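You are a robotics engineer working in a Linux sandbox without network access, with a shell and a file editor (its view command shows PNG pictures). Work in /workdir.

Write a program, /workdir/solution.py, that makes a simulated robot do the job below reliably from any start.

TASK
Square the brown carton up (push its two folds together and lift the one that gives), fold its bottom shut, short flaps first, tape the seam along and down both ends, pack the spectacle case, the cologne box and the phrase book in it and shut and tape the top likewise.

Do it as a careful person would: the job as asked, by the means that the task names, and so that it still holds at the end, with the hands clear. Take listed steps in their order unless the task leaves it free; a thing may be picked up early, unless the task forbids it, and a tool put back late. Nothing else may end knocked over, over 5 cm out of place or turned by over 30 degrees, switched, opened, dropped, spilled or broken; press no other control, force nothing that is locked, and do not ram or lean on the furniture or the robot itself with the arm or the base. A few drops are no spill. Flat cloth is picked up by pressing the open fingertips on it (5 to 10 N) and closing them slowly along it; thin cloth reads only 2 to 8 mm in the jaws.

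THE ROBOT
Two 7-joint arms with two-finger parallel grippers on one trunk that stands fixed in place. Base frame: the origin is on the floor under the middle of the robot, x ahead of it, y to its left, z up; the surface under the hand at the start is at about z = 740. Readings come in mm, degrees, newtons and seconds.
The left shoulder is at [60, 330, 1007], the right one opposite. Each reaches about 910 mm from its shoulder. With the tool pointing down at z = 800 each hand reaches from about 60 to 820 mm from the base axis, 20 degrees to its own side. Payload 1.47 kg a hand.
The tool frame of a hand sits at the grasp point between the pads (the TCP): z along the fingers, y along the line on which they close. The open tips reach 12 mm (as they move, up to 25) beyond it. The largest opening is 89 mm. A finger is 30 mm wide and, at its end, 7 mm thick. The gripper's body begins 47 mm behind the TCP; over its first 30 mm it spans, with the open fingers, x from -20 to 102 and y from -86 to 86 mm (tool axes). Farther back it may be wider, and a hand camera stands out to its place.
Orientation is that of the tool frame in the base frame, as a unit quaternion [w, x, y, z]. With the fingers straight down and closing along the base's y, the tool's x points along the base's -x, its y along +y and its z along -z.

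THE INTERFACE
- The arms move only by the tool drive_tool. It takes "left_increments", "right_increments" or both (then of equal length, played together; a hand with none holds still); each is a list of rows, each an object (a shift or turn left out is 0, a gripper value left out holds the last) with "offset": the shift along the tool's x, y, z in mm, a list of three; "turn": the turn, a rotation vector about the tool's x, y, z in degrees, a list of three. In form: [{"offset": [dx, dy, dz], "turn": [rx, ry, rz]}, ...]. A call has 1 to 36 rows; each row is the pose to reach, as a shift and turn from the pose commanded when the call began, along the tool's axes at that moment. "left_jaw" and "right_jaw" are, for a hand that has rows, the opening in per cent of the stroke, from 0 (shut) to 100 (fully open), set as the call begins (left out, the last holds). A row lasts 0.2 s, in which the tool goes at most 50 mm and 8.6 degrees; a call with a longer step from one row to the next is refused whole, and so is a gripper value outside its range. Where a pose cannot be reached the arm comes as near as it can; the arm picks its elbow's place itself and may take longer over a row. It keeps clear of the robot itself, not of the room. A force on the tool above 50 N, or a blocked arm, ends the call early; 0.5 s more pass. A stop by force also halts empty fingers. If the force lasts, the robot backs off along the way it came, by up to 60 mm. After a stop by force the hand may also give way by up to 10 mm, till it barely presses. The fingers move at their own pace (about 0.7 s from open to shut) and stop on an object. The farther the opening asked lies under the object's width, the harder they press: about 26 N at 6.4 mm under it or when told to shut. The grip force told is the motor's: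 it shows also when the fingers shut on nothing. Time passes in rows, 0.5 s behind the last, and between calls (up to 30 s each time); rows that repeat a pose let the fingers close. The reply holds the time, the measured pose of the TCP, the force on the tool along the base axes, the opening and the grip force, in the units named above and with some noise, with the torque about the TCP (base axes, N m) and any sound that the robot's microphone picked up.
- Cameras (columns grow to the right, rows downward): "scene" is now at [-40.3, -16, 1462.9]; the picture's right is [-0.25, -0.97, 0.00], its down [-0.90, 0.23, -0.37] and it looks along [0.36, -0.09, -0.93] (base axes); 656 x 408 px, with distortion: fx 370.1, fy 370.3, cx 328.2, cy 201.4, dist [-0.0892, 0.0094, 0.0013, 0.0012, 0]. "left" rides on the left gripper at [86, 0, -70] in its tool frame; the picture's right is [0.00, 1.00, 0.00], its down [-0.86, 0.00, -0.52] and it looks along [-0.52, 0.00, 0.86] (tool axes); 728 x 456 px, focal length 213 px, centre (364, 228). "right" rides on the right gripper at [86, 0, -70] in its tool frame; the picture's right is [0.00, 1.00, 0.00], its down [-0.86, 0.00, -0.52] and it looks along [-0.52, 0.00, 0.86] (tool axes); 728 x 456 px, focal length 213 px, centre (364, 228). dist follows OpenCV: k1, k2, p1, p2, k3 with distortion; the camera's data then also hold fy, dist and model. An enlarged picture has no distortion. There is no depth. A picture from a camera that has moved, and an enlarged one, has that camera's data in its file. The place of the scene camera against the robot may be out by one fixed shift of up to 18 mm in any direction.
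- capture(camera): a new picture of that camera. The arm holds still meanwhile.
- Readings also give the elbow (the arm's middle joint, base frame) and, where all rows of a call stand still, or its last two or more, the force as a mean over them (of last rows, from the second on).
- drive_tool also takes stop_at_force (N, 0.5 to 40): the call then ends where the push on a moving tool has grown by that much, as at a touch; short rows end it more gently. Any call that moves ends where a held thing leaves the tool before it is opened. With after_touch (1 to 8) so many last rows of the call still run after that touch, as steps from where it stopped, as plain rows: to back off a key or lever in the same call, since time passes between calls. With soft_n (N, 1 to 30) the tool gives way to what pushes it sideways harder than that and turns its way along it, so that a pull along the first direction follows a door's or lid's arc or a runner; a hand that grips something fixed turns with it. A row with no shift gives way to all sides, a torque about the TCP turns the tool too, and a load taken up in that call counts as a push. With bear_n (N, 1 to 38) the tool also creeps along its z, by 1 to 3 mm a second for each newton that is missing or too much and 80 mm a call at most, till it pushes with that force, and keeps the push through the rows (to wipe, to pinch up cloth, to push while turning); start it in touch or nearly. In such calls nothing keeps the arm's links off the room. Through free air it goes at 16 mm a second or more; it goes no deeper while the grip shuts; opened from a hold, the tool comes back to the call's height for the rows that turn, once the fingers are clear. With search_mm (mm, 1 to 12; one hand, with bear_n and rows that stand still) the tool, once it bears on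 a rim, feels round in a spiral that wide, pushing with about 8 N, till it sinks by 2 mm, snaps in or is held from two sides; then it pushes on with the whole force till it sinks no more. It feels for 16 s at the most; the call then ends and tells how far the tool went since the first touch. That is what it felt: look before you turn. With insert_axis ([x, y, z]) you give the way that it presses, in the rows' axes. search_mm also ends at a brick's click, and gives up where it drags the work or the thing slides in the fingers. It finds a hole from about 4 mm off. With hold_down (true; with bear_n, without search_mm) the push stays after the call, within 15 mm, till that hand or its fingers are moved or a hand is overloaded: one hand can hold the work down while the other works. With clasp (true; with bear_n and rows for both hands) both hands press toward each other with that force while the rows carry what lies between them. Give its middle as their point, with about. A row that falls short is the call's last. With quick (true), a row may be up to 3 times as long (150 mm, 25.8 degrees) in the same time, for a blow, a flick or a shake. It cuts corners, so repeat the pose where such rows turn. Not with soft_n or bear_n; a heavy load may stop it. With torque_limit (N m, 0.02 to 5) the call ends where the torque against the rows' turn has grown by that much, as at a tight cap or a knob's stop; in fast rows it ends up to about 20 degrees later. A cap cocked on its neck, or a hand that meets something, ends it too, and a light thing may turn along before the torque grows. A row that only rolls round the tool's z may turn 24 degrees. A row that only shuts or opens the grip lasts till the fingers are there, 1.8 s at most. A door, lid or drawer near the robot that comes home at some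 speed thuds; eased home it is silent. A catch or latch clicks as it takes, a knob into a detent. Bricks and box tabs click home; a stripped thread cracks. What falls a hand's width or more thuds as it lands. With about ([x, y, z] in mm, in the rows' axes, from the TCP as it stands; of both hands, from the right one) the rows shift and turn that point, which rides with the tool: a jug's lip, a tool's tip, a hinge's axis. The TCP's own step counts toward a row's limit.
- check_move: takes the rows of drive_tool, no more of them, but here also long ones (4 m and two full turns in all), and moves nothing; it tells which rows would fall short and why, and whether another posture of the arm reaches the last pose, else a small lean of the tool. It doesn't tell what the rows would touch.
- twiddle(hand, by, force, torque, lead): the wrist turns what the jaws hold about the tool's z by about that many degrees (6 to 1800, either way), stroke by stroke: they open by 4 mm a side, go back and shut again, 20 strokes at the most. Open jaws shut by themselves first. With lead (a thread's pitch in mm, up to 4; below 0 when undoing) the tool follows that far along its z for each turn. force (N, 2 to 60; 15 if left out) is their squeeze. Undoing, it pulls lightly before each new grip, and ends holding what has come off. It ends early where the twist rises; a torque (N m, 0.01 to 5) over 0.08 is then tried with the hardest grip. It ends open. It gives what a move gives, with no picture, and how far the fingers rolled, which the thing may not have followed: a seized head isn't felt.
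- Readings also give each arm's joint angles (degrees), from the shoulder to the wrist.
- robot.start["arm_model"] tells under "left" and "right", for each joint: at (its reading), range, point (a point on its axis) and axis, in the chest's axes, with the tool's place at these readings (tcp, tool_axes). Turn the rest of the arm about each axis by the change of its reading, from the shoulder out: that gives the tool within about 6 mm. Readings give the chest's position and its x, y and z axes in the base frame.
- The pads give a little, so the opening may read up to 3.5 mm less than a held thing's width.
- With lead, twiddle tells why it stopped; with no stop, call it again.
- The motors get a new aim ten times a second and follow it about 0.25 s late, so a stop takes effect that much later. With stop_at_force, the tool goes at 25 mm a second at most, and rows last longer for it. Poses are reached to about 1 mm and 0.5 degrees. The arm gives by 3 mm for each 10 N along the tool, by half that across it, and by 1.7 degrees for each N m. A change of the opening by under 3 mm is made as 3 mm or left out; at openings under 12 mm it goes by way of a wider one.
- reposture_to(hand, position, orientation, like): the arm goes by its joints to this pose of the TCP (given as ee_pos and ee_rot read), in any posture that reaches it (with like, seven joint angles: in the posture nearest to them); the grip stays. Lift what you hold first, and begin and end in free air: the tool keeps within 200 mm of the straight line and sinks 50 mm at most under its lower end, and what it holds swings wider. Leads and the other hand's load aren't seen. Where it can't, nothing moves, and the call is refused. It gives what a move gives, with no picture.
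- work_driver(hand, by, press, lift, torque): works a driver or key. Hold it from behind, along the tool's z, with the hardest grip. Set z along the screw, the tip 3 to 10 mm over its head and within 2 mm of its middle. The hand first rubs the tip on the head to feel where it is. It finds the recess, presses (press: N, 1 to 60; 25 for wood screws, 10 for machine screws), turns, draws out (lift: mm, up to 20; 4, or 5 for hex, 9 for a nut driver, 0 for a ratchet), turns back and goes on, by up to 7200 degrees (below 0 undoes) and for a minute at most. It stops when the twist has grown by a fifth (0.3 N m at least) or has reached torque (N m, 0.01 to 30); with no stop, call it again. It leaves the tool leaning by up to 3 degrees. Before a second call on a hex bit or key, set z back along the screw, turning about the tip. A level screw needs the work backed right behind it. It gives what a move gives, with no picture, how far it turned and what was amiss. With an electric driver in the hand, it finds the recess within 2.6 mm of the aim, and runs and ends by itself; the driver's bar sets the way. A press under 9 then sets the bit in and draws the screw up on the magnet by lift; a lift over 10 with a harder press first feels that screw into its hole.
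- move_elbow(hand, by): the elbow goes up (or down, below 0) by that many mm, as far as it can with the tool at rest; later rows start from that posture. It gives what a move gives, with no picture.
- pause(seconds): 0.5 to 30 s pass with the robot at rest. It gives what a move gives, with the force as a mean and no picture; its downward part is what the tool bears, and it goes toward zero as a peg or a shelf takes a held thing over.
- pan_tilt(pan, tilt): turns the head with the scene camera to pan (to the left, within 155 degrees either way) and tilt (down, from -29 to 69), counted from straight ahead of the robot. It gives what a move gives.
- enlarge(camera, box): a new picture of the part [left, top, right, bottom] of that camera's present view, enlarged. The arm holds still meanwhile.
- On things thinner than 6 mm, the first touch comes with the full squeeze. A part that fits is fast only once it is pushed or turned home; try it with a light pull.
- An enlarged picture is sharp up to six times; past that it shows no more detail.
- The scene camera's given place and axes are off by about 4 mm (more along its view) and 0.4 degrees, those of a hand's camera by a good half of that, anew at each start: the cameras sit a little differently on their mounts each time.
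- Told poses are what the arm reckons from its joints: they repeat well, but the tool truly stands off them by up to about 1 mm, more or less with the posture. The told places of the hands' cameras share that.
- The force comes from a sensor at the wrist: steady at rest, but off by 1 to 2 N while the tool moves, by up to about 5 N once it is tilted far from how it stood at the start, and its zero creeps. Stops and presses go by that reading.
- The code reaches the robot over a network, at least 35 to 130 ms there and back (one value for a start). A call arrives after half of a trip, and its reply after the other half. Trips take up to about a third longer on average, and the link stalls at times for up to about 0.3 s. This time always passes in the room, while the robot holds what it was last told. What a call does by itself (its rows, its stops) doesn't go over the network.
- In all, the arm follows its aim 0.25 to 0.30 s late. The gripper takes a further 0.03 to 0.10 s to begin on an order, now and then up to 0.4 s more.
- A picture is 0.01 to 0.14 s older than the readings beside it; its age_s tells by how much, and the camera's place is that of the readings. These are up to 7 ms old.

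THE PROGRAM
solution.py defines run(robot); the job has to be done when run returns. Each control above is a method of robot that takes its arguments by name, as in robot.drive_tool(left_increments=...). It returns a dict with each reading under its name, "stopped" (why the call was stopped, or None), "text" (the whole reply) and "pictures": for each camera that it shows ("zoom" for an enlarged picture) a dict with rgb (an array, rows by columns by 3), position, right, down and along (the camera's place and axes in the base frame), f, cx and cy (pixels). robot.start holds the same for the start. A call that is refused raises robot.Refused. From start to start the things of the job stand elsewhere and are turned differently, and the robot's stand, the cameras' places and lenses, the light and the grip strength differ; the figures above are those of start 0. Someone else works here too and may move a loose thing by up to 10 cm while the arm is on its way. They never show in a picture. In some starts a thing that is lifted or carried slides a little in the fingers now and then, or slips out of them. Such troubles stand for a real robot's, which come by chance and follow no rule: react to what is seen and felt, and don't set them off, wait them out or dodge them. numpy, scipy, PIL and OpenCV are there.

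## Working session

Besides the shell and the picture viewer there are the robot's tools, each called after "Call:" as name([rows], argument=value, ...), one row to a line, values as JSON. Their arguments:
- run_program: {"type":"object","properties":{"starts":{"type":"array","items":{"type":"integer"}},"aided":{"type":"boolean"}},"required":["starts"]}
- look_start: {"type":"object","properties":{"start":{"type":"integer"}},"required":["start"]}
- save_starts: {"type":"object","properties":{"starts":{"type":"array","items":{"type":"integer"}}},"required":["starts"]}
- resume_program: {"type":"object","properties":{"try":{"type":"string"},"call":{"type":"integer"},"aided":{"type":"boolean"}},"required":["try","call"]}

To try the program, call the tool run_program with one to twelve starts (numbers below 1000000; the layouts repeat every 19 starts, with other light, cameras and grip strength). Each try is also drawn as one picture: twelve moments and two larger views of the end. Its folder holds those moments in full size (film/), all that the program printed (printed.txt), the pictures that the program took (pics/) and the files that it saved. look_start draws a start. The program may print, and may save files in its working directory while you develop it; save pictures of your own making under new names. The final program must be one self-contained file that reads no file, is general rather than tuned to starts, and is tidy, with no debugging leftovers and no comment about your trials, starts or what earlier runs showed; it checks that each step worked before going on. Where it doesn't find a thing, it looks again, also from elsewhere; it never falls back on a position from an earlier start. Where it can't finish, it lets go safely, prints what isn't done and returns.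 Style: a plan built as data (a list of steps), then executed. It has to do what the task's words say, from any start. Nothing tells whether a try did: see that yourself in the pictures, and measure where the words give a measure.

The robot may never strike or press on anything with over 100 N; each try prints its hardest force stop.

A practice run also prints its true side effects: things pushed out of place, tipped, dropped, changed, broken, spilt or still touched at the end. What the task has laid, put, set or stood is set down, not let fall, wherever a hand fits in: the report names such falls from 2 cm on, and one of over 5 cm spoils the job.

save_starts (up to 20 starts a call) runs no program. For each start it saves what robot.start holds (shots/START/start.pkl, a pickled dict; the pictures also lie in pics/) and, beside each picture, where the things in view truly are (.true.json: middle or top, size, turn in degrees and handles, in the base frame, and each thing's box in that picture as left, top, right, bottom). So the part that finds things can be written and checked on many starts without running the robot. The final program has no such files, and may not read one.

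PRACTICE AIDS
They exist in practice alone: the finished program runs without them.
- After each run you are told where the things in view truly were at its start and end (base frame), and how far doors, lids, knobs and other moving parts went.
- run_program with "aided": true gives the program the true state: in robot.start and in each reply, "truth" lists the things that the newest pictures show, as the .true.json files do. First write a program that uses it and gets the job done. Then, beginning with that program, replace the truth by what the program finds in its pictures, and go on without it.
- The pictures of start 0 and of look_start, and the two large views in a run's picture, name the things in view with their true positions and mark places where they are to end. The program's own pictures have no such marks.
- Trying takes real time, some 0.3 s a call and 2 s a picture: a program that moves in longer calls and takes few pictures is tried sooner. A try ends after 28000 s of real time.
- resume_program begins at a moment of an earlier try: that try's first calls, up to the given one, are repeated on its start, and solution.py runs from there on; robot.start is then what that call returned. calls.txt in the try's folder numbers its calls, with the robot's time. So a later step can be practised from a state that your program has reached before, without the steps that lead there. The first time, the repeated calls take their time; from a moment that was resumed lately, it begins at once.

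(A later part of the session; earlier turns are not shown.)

Call:
run_program(starts=[81,82,83,84,85,86], aided=true)

```text
start 81: the program ran to its end; ended at 631 s after 342 calls; force stops 0; side effects: lost carton front top is still touched; picture: runs/060_start81/film.png
truly, at the start (base frame, mm): brown carton middle [478.0, -163.0, 742.0], turned -102.0 degrees; spectacle case middle [456.0, 157.0, 757.0], turned 7.0 degrees; brown carton inside top [436.0, -154.0, 813.0], turned -102.0 degrees; cologne box middle [421.0, 33.0, 758.0], turned 18.0 degrees; phrase book middle [576.0, 36.0, 753.0], turned -139.0 degrees; brown carton back wall middle [448.0, -300.0, 751.0], turned to 178.0 degrees (shut 90.0, open 0.0); brown carton back top flap middle [530.0, -318.0, 751.0], turned to 0.0 degrees (shut 90.0, open 0.0); brown carton back bottom flap middle [366.0, -282.0, 751.0], turned to 0.0 degrees (shut 90.0, open 0.0); brown carton front top flap middle [560.0, -181.0, 742.0], turned to 0.0 degrees (shut 90.0, open 0.0); brown carton front bottom flap middle [396.0, -145.0, 742.0], turned to 0.0 degrees (shut 90.0, open 0.0); brown carton left wall middle [485.0, -129.0, 748.0], turned to 2.0 degrees (shut 90.0, open 0.0); red tape gun middle [398.0, -566.0, 769.0], turned 10.0 degrees; brown carton left top flap middle [563.0, -146.0, 748.0], turned to 0.0 degrees (shut 90.0, open 0.0); brown carton left bottom flap middle [407.0, -112.0, 748.0], turned to 0.0 degrees (shut 90.0, open 0.0); grey paperback book middle [730.0, 370.0, 1055.0], turned -84.0 degrees; front half of the grey paperback book middle [730.0, 370.0, 1064.0], turned to -0.0 degrees (shut 0.0, open 180.0)
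truly, at the end (base frame, mm): brown carton middle [165.0, -369.0, 859.0], turned -71.0 degrees; spectacle case middle [456.0, 157.0, 757.0], turned 7.0 degrees; brown carton inside top [233.0, -346.0, 901.0], turned -71.0 degrees; cologne box middle [415.0, 39.0, 758.0], turned 20.0 degrees; phrase book middle [576.0, 36.0, 753.0], turned -139.0 degrees; brown carton right bottom flap middle [259.0, -416.0, 900.0], turned to 95.8 degrees (shut 90.0, open 0.0); brown carton front bottom flap middle [192.0, -360.0, 929.0], turned to 52.3 degrees (shut 90.0, open 0.0); brown carton right wall middle [269.0, -450.0, 859.0], turned to 87.2 degrees (shut 90.0, open 0.0); brown carton back bottom flap middle [276.0, -338.0, 929.0], turned to 53.0 degrees (shut 90.0, open 0.0); brown carton left bottom flap middle [210.0, -282.0, 900.0], turned to 94.6 degrees (shut 90.0, open 0.0); brown carton back wall middle [303.0, -329.0, 859.0], turned to 92.8 degrees (shut 90.0, open 0.0); brown carton right top flap middle [269.0, -450.0, 779.0], turned to 0.0 degrees (shut 90.0, open 0.0); brown carton front top flap middle [166.0, -369.0, 775.0], turned to 0.8 degrees (shut 90.0, open 0.0); brown carton left wall middle [200.0, -248.0, 859.0], turned to 87.2 degrees (shut 90.0, open 0.0); red tape gun middle [399.0, -565.0, 769.0], turned 10.0 degrees; brown carton back top flap middle [304.0, -329.0, 775.0], turned to -0.8 degrees (shut 90.0, open 0.0)
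truly, parts that move: brown carton back wall turns from 90 (shut) to 0 (open) degrees: 178 at the start, 52.8 to 178 on the way, 92.8 at the end; brown carton back top flap turns from 90 (shut) to 0 (open) degrees: 0 at the start, -0.9 to 0.3 on the way, -0.8 at the end; brown carton back bottom flap turns from 90 (shut) to 0 (open) degrees: 0 at the start, 0 to 90.5 on the way, 53 at the end; brown carton front top flap turns from 90 (shut) to 0 (open) degrees: 0 at the start, 0 to 1.5 on the way, 0.8 at the end; brown carton front bottom flap turns from 90 (shut) to 0 (open) degrees: 0 at the start, 0 to 89.4 on the way, 52.3 at the end; brown carton left wall turns from 90 (shut) to 0 (open) degrees: 2 at the start, 2 to 127.2 on the way, 87.2 at the end; brown carton left top flap turns from 90 (shut) to 0 (open) degrees: 0 at the start, 0 to 0 on the way, -0 at the end; brown carton left bottom flap turns from 90 (shut) to 0 (open) degrees: 0 at the start, 0 to 162.6 on the way, 94.6 at the end

start 82: the program ran to its end; ended at 1144 s after 589 calls; force stops 0; side effects: none; picture: runs/060_start82/film.png
truly, at the start (base frame, mm): brown carton middle [523.0, -201.0, 742.0], turned -89.0 degrees; spectacle case middle [407.0, 57.0, 757.0], turned 166.0 degrees; brown carton inside top [481.0, -201.0, 813.0], turned -89.0 degrees; cologne box middle [552.0, 103.0, 758.0], turned 152.0 degrees; phrase book middle [676.0, -10.0, 753.0], turned 25.0 degrees; brown carton back bottom flap middle [441.0, -342.0, 751.0], turned to 0.0 degrees (shut 90.0, open 0.0); brown carton front bottom flap middle [440.0, -202.0, 742.0], turned to 0.0 degrees (shut 90.0, open 0.0); brown carton left bottom flap middle [443.0, -167.0, 748.0], turned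 to 0.0 degrees (shut 90.0, open 0.0); brown carton back wall middle [525.0, -341.0, 751.0], turned to 178.0 degrees (shut 90.0, open 0.0); brown carton left wall middle [523.0, -166.0, 748.0], turned to 2.0 degrees (shut 90.0, open 0.0); brown carton back top flap middle [609.0, -340.0, 751.0], turned to 0.0 degrees (shut 90.0, open 0.0); brown carton front top flap middle [607.0, -200.0, 742.0], turned to 0.0 degrees (shut 90.0, open 0.0); brown carton left top flap middle [603.0, -165.0, 748.0], turned to 0.0 degrees (shut 90.0, open 0.0); grey paperback book middle [830.0, 320.0, 1055.0], turned -84.0 degrees
truly, at the end (base frame, mm): brown carton middle [472.0, -208.0, 790.0], turned -88.0 degrees; brown carton right top flap middle [401.0, -284.0, 834.0], turned to 90.0 degrees (shut 90.0, open 0.0); brown carton right wall middle [403.0, -320.0, 790.0], turned to 87.2 degrees (shut 90.0, open 0.0)
truly, parts that move: brown carton back bottom flap turns from 90 (shut) to 0 (open) degrees: 0 at the start, 0 to 90.5 on the way, 90.1 at the end; brown carton front bottom flap turns from 90 (shut) to 0 (open) degrees: 0 at the start, 0 to 90.5 on the way, 90.1 at the end; brown carton left bottom flap turns from 90 (shut) to 0 (open) degrees: 0 at the start, 0 to 162.5 on the way, 89.8 at the end; brown carton back wall turns from 90 (shut) to 0 (open) degrees: 178 at the start, 53 to 178 on the way, 92.8 at the end; brown carton left wall turns from 90 (shut) to 0 (open) degrees: 2 at the start, 2 to 127 on the way, 87.2 at the end; brown carton back top flap turns from 90 (shut) to 0 (open) degrees: 0 at the start, -86 to 90.3 on the way, 90.3 at the end; brown carton front top flap turns from 90 (shut) to 0 (open) degrees: 0 at the start, -86.8 to 90.3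 on the way, 90.3 at the end; brown carton left top flap turns from 90 (shut) to 0 (open) degrees: 0 at the start, 0 to 102.6 on the way, 90 at the end

start 83: the program ran to its end; ended at 1067 s after 613 calls; force stops 0; side effects: lost case was dropped, not set down; picture: runs/060_start83/film.png
truly, at the start (base frame, mm): brown carton middle [408.0, -192.0, 742.0], turned -62.0 degrees; spectacle case middle [301.0, 98.0, 757.0], turned -162.0 degrees; brown carton inside top [371.0, -212.0, 813.0], turned -62.0 degrees; cologne box middle [316.0, -11.0, 758.0], turned -103.0 degrees; phrase book middle [562.0, 38.0, 753.0], turned 49.0 degrees; brown carton back wall middle [474.0, -315.0, 751.0], turned to 178.0 degrees (shut 90.0, open 0.0); brown carton back bottom flap middle [400.0, -355.0, 751.0], turned to 0.0 degrees (shut 90.0, open 0.0); brown carton back top flap middle [548.0, -276.0, 751.0], turned to 0.0 degrees (shut 90.0, open 0.0); brown carton front bottom flap middle [334.0, -231.0, 742.0], turned to 0.0 degrees (shut 90.0, open 0.0); brown carton left wall middle [392.0, -161.0, 748.0], turned to 2.0 degrees (shut 90.0, open 0.0); brown carton left bottom flap middle [321.0, -198.0, 748.0], turned to 0.0 degrees (shut 90.0, open 0.0); brown carton front top flap middle [482.0, -152.0, 742.0], turned to 0.0 degrees (shut 90.0, open 0.0); brown carton left top flap middle [462.0, -123.0, 748.0], turned to 0.0 degrees (shut 90.0, open 0.0); carton leaflet middle [749.0, -188.0, 873.0], turned -88.0 degrees; red tape gun middle [504.0, -582.0, 769.0], turned 1.0 degrees; cover of the grey paperback book middle [730.0, 320.0, 1069.0], turned to -0.0 degrees (shut 0.0, open 180.0)
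truly, at the end (base frame, mm): brown carton middle [468.0, -229.0, 790.0], turned -87.0 degrees; cologne box middle [395.0, -186.0, 799.0], turned -177.0 degrees; phrase book middle [398.0, -301.0, 784.0], turned -174.0 degrees; brown carton right top flap middle [399.0, -307.0, 835.0], turned to 88.7 degrees (shut 90.0, open 0.0); brown carton back top flap middle [354.0, -242.0, 860.0], turned to 52.8 degrees (shut 90.0, open 0.0); brown carton right wall middle [402.0, -343.0, 790.0], turned to 87.2 degrees (shut 90.0, open 0.0); red tape gun middle [367.0, -764.0, 767.0], turned 96.0 degrees
truly, parts that move: brown carton back wall turns from 90 (shut) to 0 (open) degrees: 178 at the start, 53.1 to 178 on the way, 92.8 at the end; brown carton back bottom flap turns from 90 (shut) to 0 (open) degrees: 0 at the start, 0 to 90.5 on the way, 90.1 at the end; brown carton back top flap turns from 90 (shut) to 0 (open) degrees: 0 at the start, -86.2 to 90.3 on the way, 52.8 at the end; brown carton front bottom flap turns from 90 (shut) to 0 (open) degrees: 0 at the start, 0 to 90.5 on the way, 90.1 at the end; brown carton left wall turns from 90 (shut) to 0 (open) degrees: 2 at the start, 2 to 126.9 on the way, 87.2 at the end; brown carton left bottom flap turns from 90 (shut) to 0 (open) degrees: 0 at the start, 0 to 162.8 on the way, 89.9 at the end; brown carton front top flap turns from 90 (shut) to 0 (open) degrees: 0 at the start, -86.6 to 90.3 on the way, 52.8 at the end; brown carton left top flap turns from 90 (shut) to 0 (open) degrees: 0 at the start, 0 to 101.3 on the way, 88.7 at the end

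start 84: the program ran to its end; ended at 706 s after 356 calls; force stops 0; side effects: lost gun on the floor; picture: runs/060_start84/film.png
truly, at the start (base frame, mm): brown carton middle [383.0, -134.0, 742.0], turned -81.0 degrees; spectacle case middle [286.0, 146.0, 757.0], turned -161.0 degrees; brown carton inside top [341.0, -140.0, 813.0], turned -81.0 degrees; cologne box middle [453.0, 92.0, 758.0], turned -124.0 degrees; phrase book middle [572.0, 122.0, 753.0], turned -6.0 degrees; brown carton back wall middle [404.0, -272.0, 751.0], turned to 178.0 degrees (shut 90.0, open 0.0); brown carton back top flap middle [487.0, -259.0, 751.0], turned to 0.0 degrees (shut 90.0, open 0.0); brown carton back bottom flap middle [321.0, -285.0, 751.0], turned to 0.0 degrees (shut 90.0, open 0.0); brown carton left wall middle [377.0, -99.0, 748.0], turned to 2.0 degrees (shut 90.0, open 0.0); brown carton front top flap middle [465.0, -121.0, 742.0], turned to 0.0 degrees (shut 90.0, open 0.0); brown carton left top flap middle [456.0, -87.0, 748.0], turned to 0.0 degrees (shut 90.0, open 0.0); grey paperback book middle [730.0, 370.0, 1055.0], turned -84.0 degrees; brown carton front bottom flap middle [300.0, -146.0, 742.0], turned to 0.0 degrees (shut 90.0, open 0.0); brown carton left bottom flap middle [298.0, -111.0, 748.0], turned to 0.0 degrees (shut 90.0, open 0.0); carton leaflet middle [732.0, -258.0, 873.0], turned -98.0 degrees; red tape gun middle [390.0, -501.0, 769.0], turned 18.0 degrees
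truly, at the end (base frame, mm): brown carton middle [296.0, -239.0, 859.0], turned -91.0 degrees; spectacle case middle [271.0, 154.0, 757.0], turned -152.0 degrees; brown carton inside top [368.0, -241.0, 901.0], turned -91.0 degrees; cologne box middle [473.0, 128.0, 758.0], turned -147.0 degrees; phrase book middle [572.0, 122.0, 753.0], turned -6.0 degrees; brown carton right bottom flap middle [368.0, -316.0, 900.0], turned to 95.1 degrees (shut 90.0, open 0.0); brown carton right wall middle [365.0, -351.0, 859.0], turned to 87.2 degrees (shut 90.0, open 0.0); brown carton front bottom flap middle [325.0, -240.0, 928.0], turned to 53.3 degrees (shut 90.0, open 0.0); brown carton back bottom flap middle [411.0, -249.0, 928.0], turned to 53.3 degrees (shut 90.0, open 0.0); brown carton right top flap middle [365.0, -351.0, 779.0], turned to 0.0 degrees (shut 90.0, open 0.0); brown carton back wall middle [440.0, -249.0, 859.0], turned to 92.8 degrees (shut 90.0, open 0.0)
truly, parts that move: brown carton back wall turns from 90 (shut) to 0 (open) degrees: 178 at the start, 53.2 to 178 on the way, 92.8 at the end; brown carton back top flap turns from 90 (shut) to 0 (open) degrees: 0 at the start, 0 to 1.3 on the way, 0.3 at the end; brown carton back bottom flap turns from 90 (shut) to 0 (open) degrees: 0 at the start, 0 to 90.5 on the way, 53.3 at the end; brown carton left wall turns from 90 (shut) to 0 (open) degrees: 2 at the start, 2 to 126.8 on the way, 87.2 at the end; brown carton front top flap turns from 90 (shut) to 0 (open) degrees: 0 at the start, -0.2 to 0.7 on the way, 0.7 at the end; brown carton left top flap turns from 90 (shut) to 0 (open) degrees: 0 at the start, 0 to 1.1 on the way, 1.1 at the end; brown carton front bottom flap turns from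 90 (shut) to 0 (open) degrees: 0 at the start, 0 to 90.5 on the way, 53.3 at the end; brown carton left bottom flap turns from 90 (shut) to 0 (open) degrees: 0 at the start, 0 to 162.8 on the way, 95.9 at the end

start 85: the program ran to its end; ended at 1216 s after 649 calls; force stops 0; side effects: none; picture: runs/060_start85/film.png
truly, at the start (base frame, mm): brown carton middle [408.0, -159.0, 742.0], turned -74.0 degrees; spectacle case middle [601.0, 173.0, 757.0], turned -174.0 degrees; brown carton inside top [367.0, -171.0, 813.0], turned -74.0 degrees; cologne box middle [392.0, 52.0, 758.0], turned -174.0 degrees; phrase book middle [548.0, 58.0, 753.0], turned -12.0 degrees; brown carton back bottom flap middle [367.0, -317.0, 751.0], turned to 0.0 degrees (shut 90.0, open 0.0); brown carton back wall middle [447.0, -293.0, 751.0], turned to 178.0 degrees (shut 90.0, open 0.0); brown carton front bottom flap middle [327.0, -182.0, 742.0], turned to 0.0 degrees (shut 90.0, open 0.0); brown carton left bottom flap middle [321.0, -148.0, 748.0], turned to 0.0 degrees (shut 90.0, open 0.0); brown carton left wall middle [398.0, -125.0, 748.0], turned to 2.0 degrees (shut 90.0, open 0.0); brown carton back top flap middle [528.0, -269.0, 751.0], turned to 0.0 degrees (shut 90.0, open 0.0); brown carton front top flap middle [488.0, -135.0, 742.0], turned to 0.0 degrees (shut 90.0, open 0.0); brown carton left top flap middle [475.0, -102.0, 748.0], turned to 0.0 degrees (shut 90.0, open 0.0); red tape gun middle [541.0, -501.0, 769.0], turned 9.0 degrees
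truly, at the end (base frame, mm): brown carton middle [478.0, -209.0, 790.0], turned -88.0 degrees; brown carton right top flap middle [408.0, -287.0, 834.0], turned to 90.0 degrees (shut 90.0, open 0.0); brown carton right wall middle [411.0, -322.0, 790.0], turned to 87.3 degrees (shut 90.0, open 0.0)
truly, parts that move: brown carton back bottom flap turns from 90 (shut) to 0 (open) degrees: 0 at the start, 0 to 90.6 on the way, 90 at the end; brown carton back wall turns from 90 (shut) to 0 (open) degrees: 178 at the start, 53.3 to 178 on the way, 92.7 at the end; brown carton front bottom flap turns from 90 (shut) to 0 (open) degrees: 0 at the start, -0.5 to 90.4 on the way, 90 at the end; brown carton left bottom flap turns from 90 (shut) to 0 (open) degrees: 0 at the start, 0 to 160.9 on the way, 89.8 at the end; brown carton left wall turns from 90 (shut) to 0 (open) degrees: 2 at the start, 2 to 126.7 on the way, 87.3 at the end; brown carton back top flap turns from 90 (shut) to 0 (open) degrees: 0 at the start, -86.5 to 90.3 on the way, 90.3 at the end; brown carton front top flap turns from 90 (shut) to 0 (open) degrees: 0 at the start, -87.5 to 90.3 on the way, 90.3 at the end; brown carton left top flap turns from 90 (shut) to 0 (open) degrees: 0 at the start, 0 to 102.7 on the way, 90 at the end

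start 86: the program ran to its end; ended at 1314 s after 762 calls; force stops 0; side effects: none; picture: runs/060_start86/film.png
truly, at the start (base frame, mm): brown carton middle [456.0, -91.0, 742.0], turned -77.0 degrees; spectacle case middle [367.0, 142.0, 757.0], turned 104.0 degrees; brown carton inside top [415.0, -100.0, 813.0], turned -77.0 degrees; cologne box middle [497.0, 94.0, 758.0], turned 105.0 degrees; phrase book middle [633.0, 129.0, 753.0], turned 164.0 degrees; brown carton left wall middle [449.0, -57.0, 748.0], turned to 2.0 degrees (shut 90.0, open 0.0); brown carton left top flap middle [527.0, -40.0, 748.0], turned to 0.0 degrees (shut 90.0, open 0.0); brown carton left bottom flap middle [371.0, -74.0, 748.0], turned to 0.0 degrees (shut 90.0, open 0.0); brown carton front top flap middle [538.0, -73.0, 742.0], turned to 0.0 degrees (shut 90.0, open 0.0); brown carton back bottom flap middle [405.0, -246.0, 751.0], turned to 0.0 degrees (shut 90.0, open 0.0); brown carton back wall middle [487.0, -228.0, 751.0], turned to 178.0 degrees (shut 90.0, open 0.0); brown carton front bottom flap middle [374.0, -110.0, 742.0], turned to 0.0 degrees (shut 90.0, open 0.0); brown carton back top flap middle [569.0, -210.0, 751.0], turned to 0.0 degrees (shut 90.0, open 0.0); carton leaflet middle [788.0, -73.0, 873.0], turned -91.0 degrees
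truly, at the end (base frame, mm): brown carton middle [448.0, -161.0, 790.0], turned -75.0 degrees; cologne box middle [376.0, -143.0, 799.0], turned 11.0 degrees; red tape gun middle [267.0, -458.0, 769.0], turned -33.0 degrees; brown carton right top flap middle [397.0, -253.0, 835.0], turned to 88.7 degrees (shut 90.0, open 0.0); brown carton back top flap middle [339.0, -198.0, 860.0], turned to 52.6 degrees (shut 90.0, open 0.0)
truly, parts that move: brown carton left wall turns from 90 (shut) to 0 (open) degrees: 2 at the start, 2 to 126.7 on the way, 87.2 at the end; brown carton left top flap turns from 90 (shut) to 0 (open) degrees: 0 at the start, 0 to 102.7 on the way, 88.7 at the end; brown carton left bottom flap turns from 90 (shut) to 0 (open) degrees: 0 at the start, 0 to 162.4 on the way, 89.8 at the end; brown carton front top flap turns from 90 (shut) to 0 (open) degrees: 0 at the start, -86.3 to 90.3 on the way, 52.7 at the end; brown carton back bottom flap turns from 90 (shut) to 0 (open) degrees: 0 at the start, 0 to 90.5 on the way, 90.1 at the end; brown carton back wall turns from 90 (shut) to 0 (open) degrees: 178 at the start, 53.3 to 178 on the way, 92.8 at the end; brown carton front bottom flap turns from 90 (shut) to 0 (open) degrees: 0 at the start, 0 to 90.5 on the way, 90.1 at the end; brown carton back top flap turns from 90 (shut) to 0 (open) degrees: 0 at the start, -85.3 to 90.3 on the way, 52.6 at the end
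```

```bash
cd /workdir; dev/m 60 n=18
```

```text
##### 060_start81 step 5
 [5] INJECT tape gun at [ 375 -132 1135] call 163
 [5] 162 >> heard: thud
 [5] at lay_strip:1373 follow:1080 move:401 _play2:1742 set_jaws:411 _play2:1744 play:358 check
 [5] Could not tape the bottom: the tape gun slipped out of the fingers.
 [5] see tape gun [s] at [302.2 201.5] 177.9 bend 0 misfit 0.32 moved 827
 [5] see overturned tape gun [s] at [469.4 31.2] 40.6 bend -0 misfit 0.07 moved 624 err [226.9 395.7] 23.6
 [5] see overturned tape gun [r] at [ 146.7 -329. ] -136.2 bend -4 misfit 0.08 moved 484 err [-94.8 35.5] -153.2
 [5] see overturned tape gun [r] at [ 145.4 -322. ] -138.0 bend 0 misfit 0.16 moved 7 err [-95.6 42.5] -155.0
 [5] at recover:1544 retrieve_gun:1535 lay_out:1514 take:1328 feel_way:405 require:35 call 184
 [5] Could not tape the bottom: something is in the way.
 [5] see tape gun [s] at [308.2 210.5] 174.0 bend 18 misfit 0.31 moved 834
 [5] see overturned tape gun [s] at [471.9 34.5] 39.4 bend 0 misfit 0.06 moved 627 err [231.4 398. ] 22.4
 [5] see overturned tape gun [r] at [ 137.4 -318. ] -138.2 bend -4 misfit 0.10 moved 486 err [-103.1 45.5] -155.2
 [5] see overturned tape gun [r] at [ 135.9 -312.6] -140.1 bend -0 misfit 0.15 moved 6 err [-103.6 50.9] -157.1
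 [5] see tape gun [r] at [ 493.4 -637.7] 34.2 bend 1 misfit 1.00 moved 74 err [ 9.1 -76.8] 17.2
 [5] at recover:1544 retrieve_gun:1536 take:1325 home_in:1064 require:35 call 216
 [5] Could not tape the bottom: "tape gun" is not where it was seen.
 [5] see tape gun [s] at [306.5 209.4] 174.8 bend 10 misfit 0.31 moved 833 err [103.9 745.6] -22.2
 ... 43 more
##### 060_start82 step 14 rrr|r|||r|rrrrrrr|r|rr|s rr|r|||r|rrrrrrr|r|rrr|s
 [5] see tape gun [r] at [ 681.4 -583.7] 36.4 bend -0 misfit 0.02 moved 39 err [0.7 2.9] 0.4
 [5] INJECT tape gun at [ 393 -255 1113] call 196
 [9] at pack:1490 take:1328 feel_way:405 require:35 call 325
 [9] Could not pack the spectacle case: something is in the way.
 [9] see tape gun [s] at [ 706.4 -612.1] 34.9 bend 0 misfit 0.03 moved 36
 [9] see spectacle case [s] at [473.8 12.5] -14.4 bend 0 misfit 0.03 moved 81 err [14.8 -4.5] 0.6
 [10] inhand cologne box [-21.9 2. 13.2] -2.8 misfit 1.00 true centre [-17.3 1.6 16.7]
 [10] inhand cologne box [-3.9 -3.4 10.4] -8.8 misfit 0.18 true centre [-16.8 -1.3 17.4]
 [11] INJECT phrase book at [ 542 -122 975] call 407
 [11] 406 >> heard: thud
 [11] at pack:1491 move:401 _play2:1742 set_jaws:411 _play2:1744 play:358 check_load:388 call 40
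 [11] Could not pack the phrase book: the phrase book slipped out of the fingers.
 [11] see phrase book [s] at [ 637.5 -102.6] -5.5 bend 1 misfit 0.06 moved 102
 [13] see tape gun [r] at [ 681.5 -582.7] 36.1 bend 1 misfit 0.02 moved 39 err [0.6 2.6] 0.1
##### 060_start83 step 13 rrr|r|||r|rrrrrrr|r|rr|s
 [5] lift 1
 [9] INJECT spectacle case at [ 383 -191 975] call 330
 [9] 329 >> heard: thud
 [9] at pack:1491 move:401 _play2:1742 set_jaws:411 _play2:1744 play:358 check_load:388 call 33
 [9] Could not pack the spectacle case: the spectacle case slipped out of the fingers.
 [9] see spectacle case [s] at [ 407.3 -233.2] 105.2 bend 7 misfit 0.27 moved 349 err [ 22.3 -25.2] 5.2
 [11] 382 >> heard: thud
 [11] at pack:1491 move:401 _play2:1744 play:358 check_load:388 call 382
 [11] Could not pack the phrase book: the phrase book slipped out of the fingers.
 [11] area 0.334
 [13] INJECT tape gun at [ 448 -599 1035] call 477
 [13] 476 >> heard: thud
 [13] at lay_strip:1372 enter:1019 begin:493 withdraw:440 move:401 _play2:1742 set_jaws:411 _pla
 [13] Could not tape the top: the tape gun slipped out of the fingers.
 [13] see tape gun [s] at [ 441.2 -729. ] 99.9 bend 2 misfit 0.53 moved 228 err [ 10. -133.] -1.1
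 [13] see overturned tape gun [s] at [ 330.1 -648.9] 104.2 bend -0 misfit 0.19 moved 316
 [13] see tape gun [s] at [ 416.9 -722.6] 107.7 bend -0 misfit 0.60 moved 247 err [ 8.2 -128.6] 6.7
 [13] see overturned tape gun [s] at [ 331.9 -646.9] 103.4 bend 0 misfit 0.19 moved 315
 ... 67 more
##### 060_start84 step 5
 [5] INJECT tape gun at [ 384 -114 1073] call 182
 [5] 181 >> heard: snap, thud
 [5] 182 >> heard: thud, thud
 [5] at lay_strip:1383 tape_left_end:1412 shift:408 move:401 _play2:1742 set_jaws:411 _play2:17
 [5] Could not tape the bottom: the tape gun slipped out of the fingers.
 [5] see tape gun [s] at [109.4 157.4] -166.5 bend 26 misfit 0.36 moved 787
 [5] see overturned tape gun [s] at [491.3 251.7] 17.0 bend 2 misfit 0.58 moved 755 err [123.3 495.7] 18.0
 [5] see tape gun [s] at [109. 155.3] -166.5 bend 7 misfit 0.35 moved 785
 [5] see overturned tape gun [s] at [498.9 244.6] 14.3 bend 1 misfit 0.57 moved 747 err [130.9 488.6] 15.3
 [5] see tape gun [s] at [112.1 159.1] -166.8 bend 0 misfit 0.36 moved 787
 [5] see overturned tape gun [s] at [485.3 240. ] 15.2 bend 4 misfit 0.58 moved 743 err [117.3 484. ] 16.2
 [5] see tape gun [s] at [236.8 6.6] -57.1 bend -0 misfit 0.32 moved 591
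 [5] see overturned tape gun [s] at [58.1 62.3] -165.6 bend 0 misfit 0.50 moved 741 err [-309.9 306.3] -164.6
 [5] see tape gun [l] at [385.8 72.3] -7.3 bend 0 misfit 0.24 moved 594
 [5] see overturned tape gun [l] at [71.9 -5.1] -149.8 bend 0 misfit 0.23 moved 682 err [-296.1 238.9] -148.8
 [5] see tape gun [r] at [379.6 17.4] -28.5 bend -13 misfit 0.19 moved 543
 [5] see overturned tape gun [r] at [94.7 9. ] -149.4 bend 4 misfit 0.08 moved 677 err [-273.3 253.5] -148.4
 [5] see overturned tape gun [r] at [56.2 82.4] -169.1 bend -64 misfit 0.38 moved 83 err [-311.8 326.4] -168.1
 ... 63 more
##### 060_start85 step 14 rrr|r|||r|rrrrrrrr||rrr|s rr|r|||r|rrrrrrr|r|rr|s
 [5] inhand tape gun [ 2.8 -1.5 7.2] -5.9 misfit 0.03 true centre [ 36. -18. 48.5]
 [9] inhand spectacle case [-10. 0.2 18.6] -2.4 misfit 0.04 true centre [15.2 -0.5 27. ]
 [9] at pack:1490 take:1333 call 328
 [9] Could not pack the spectacle case: the spectacle case is not well in the fingers.
 [9] inhand spectacle case [-9.1 1. 17.7] -2.0 misfit 0.04 true centre [16.1 -0.6 26.4]
 [9] inhand spectacle case [-8.4 0.3 17.3] -1.7 misfit 0.03 true centre [15.5 0.4 27.3]
 [9] INJECT spectacle case at [ 394 -186 861] call 361
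 [9] at pack:1493 lower_load:1343 move:401 _play2:1742 set_jaws:411 _play2:1744 play:358 check_
 [9] Could not pack the spectacle case: the spectacle case slipped out of the fingers.
 [9] see spectacle case [s] at [ 425.9 -211.3] 90.6 bend 9 misfit 0.14 moved 425 err [ 28.9 -10.3] -1.4
 [13] INJECT tape gun at [ 489 -525 886] call 550
 [13] 549 >> heard: thud
 [13] at put_back:1353 lower_load:1343 move:401 _play2:1742 set_jaws:411 _play2:1744 play:358 ch
 [13] Could not tape the top: the tape gun slipped out of the fingers.
 [13] see tape gun [s] at [ 326.7 -534.9] 172.3 bend 11 misfit 0.38 moved 364
 [13] see overturned tape gun [s] at [ 629.9 -450.3] 37.9 bend 0 misfit 0.04 moved 99
 [13] see overturned tape gun [r] at [ 613.6 -444. ] 35.9 bend -0 misfit 0.04 moved 5 err [ 207.1 -228.5] 33.9
 [13] 575 >> heard: thud
 ... 6 more
##### 060_start86 step 13 rrr|r|||r|rrrrrrr|r|rr|s
 [0] see cologne box [s] at [522.6 110.9] 14.4 bend 8 misfit 0.02 moved 348 err [25.6 16.9] -0.6
 [5] at lay_strip:1372 enter:1019 begin:493 withdraw:440 move:401 _play2:1744 play:358 check_lo
 [5] Could not tape the bottom: the tape gun slipped out of the fingers.
 [5] see cologne box [s] at [522.4 111. ] 14.3 bend -0 misfit 0.02 moved 0 err [25.4 17. ] -0.7
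 [5] tape left [ 1 4 2 8 13 -1 -1 1 0]
 [9] INJECT spectacle case at [372 124 828] call 396
 [9] at pack:1490 take:1335 move:401 _play2:1742 set_jaws:411 _play2:1744 play:358 check_load:3
 [9] Could not pack the spectacle case: the spectacle case slipped out of the fingers.
 [9] see cologne box [s] at [522.4 111. ] 14.3 bend 0 misfit 0.02 moved 0 err [25.4 17. ] -0.7
 [10] see cologne box [l] at [492.8 91. ] 14.3 bend 7 misfit 0.10 moved 36 err [-4.2 -3. ] -0.7
 [13] INJECT tape gun at [ 466 -541 903] call 551
 [13] at lay_strip:1372 enter:1019 begin:493 withdraw:440 move:401 _play2:1742 set_jaws:411 _pla
 [13] Could not tape the top: the tape gun slipped out of the fingers.
 [13] see tape gun [s] at [ 657.3 -699.4] -1.5 bend 13 misfit 0.37 moved 82
 [13] tape left [11 10 11 6 0 -1 0 -1 15]
 [13] 637 >> heard: thud
 [13] at lay_strip:1372 enter:1019 begin:505 move:401 _play2:1744 play:358 check_load:388 call 6
 [13] Could not tape the top: the tape gun slipped out of the fingers.
 ... 83 more
```

```bash
cd /workdir; ls; wc -l src/*.py; ls tries 2>/dev/null | tail -20
```

```text
dev
pics
runs
shots
solution.py
src
start0
  155 src/1_geom.py
  360 src/2_arms.py
  116 src/3_shapes.py
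  213 src/4_eyes.py
  140 src/5_poses.py
  635 src/6_job.py
 1619 total
```

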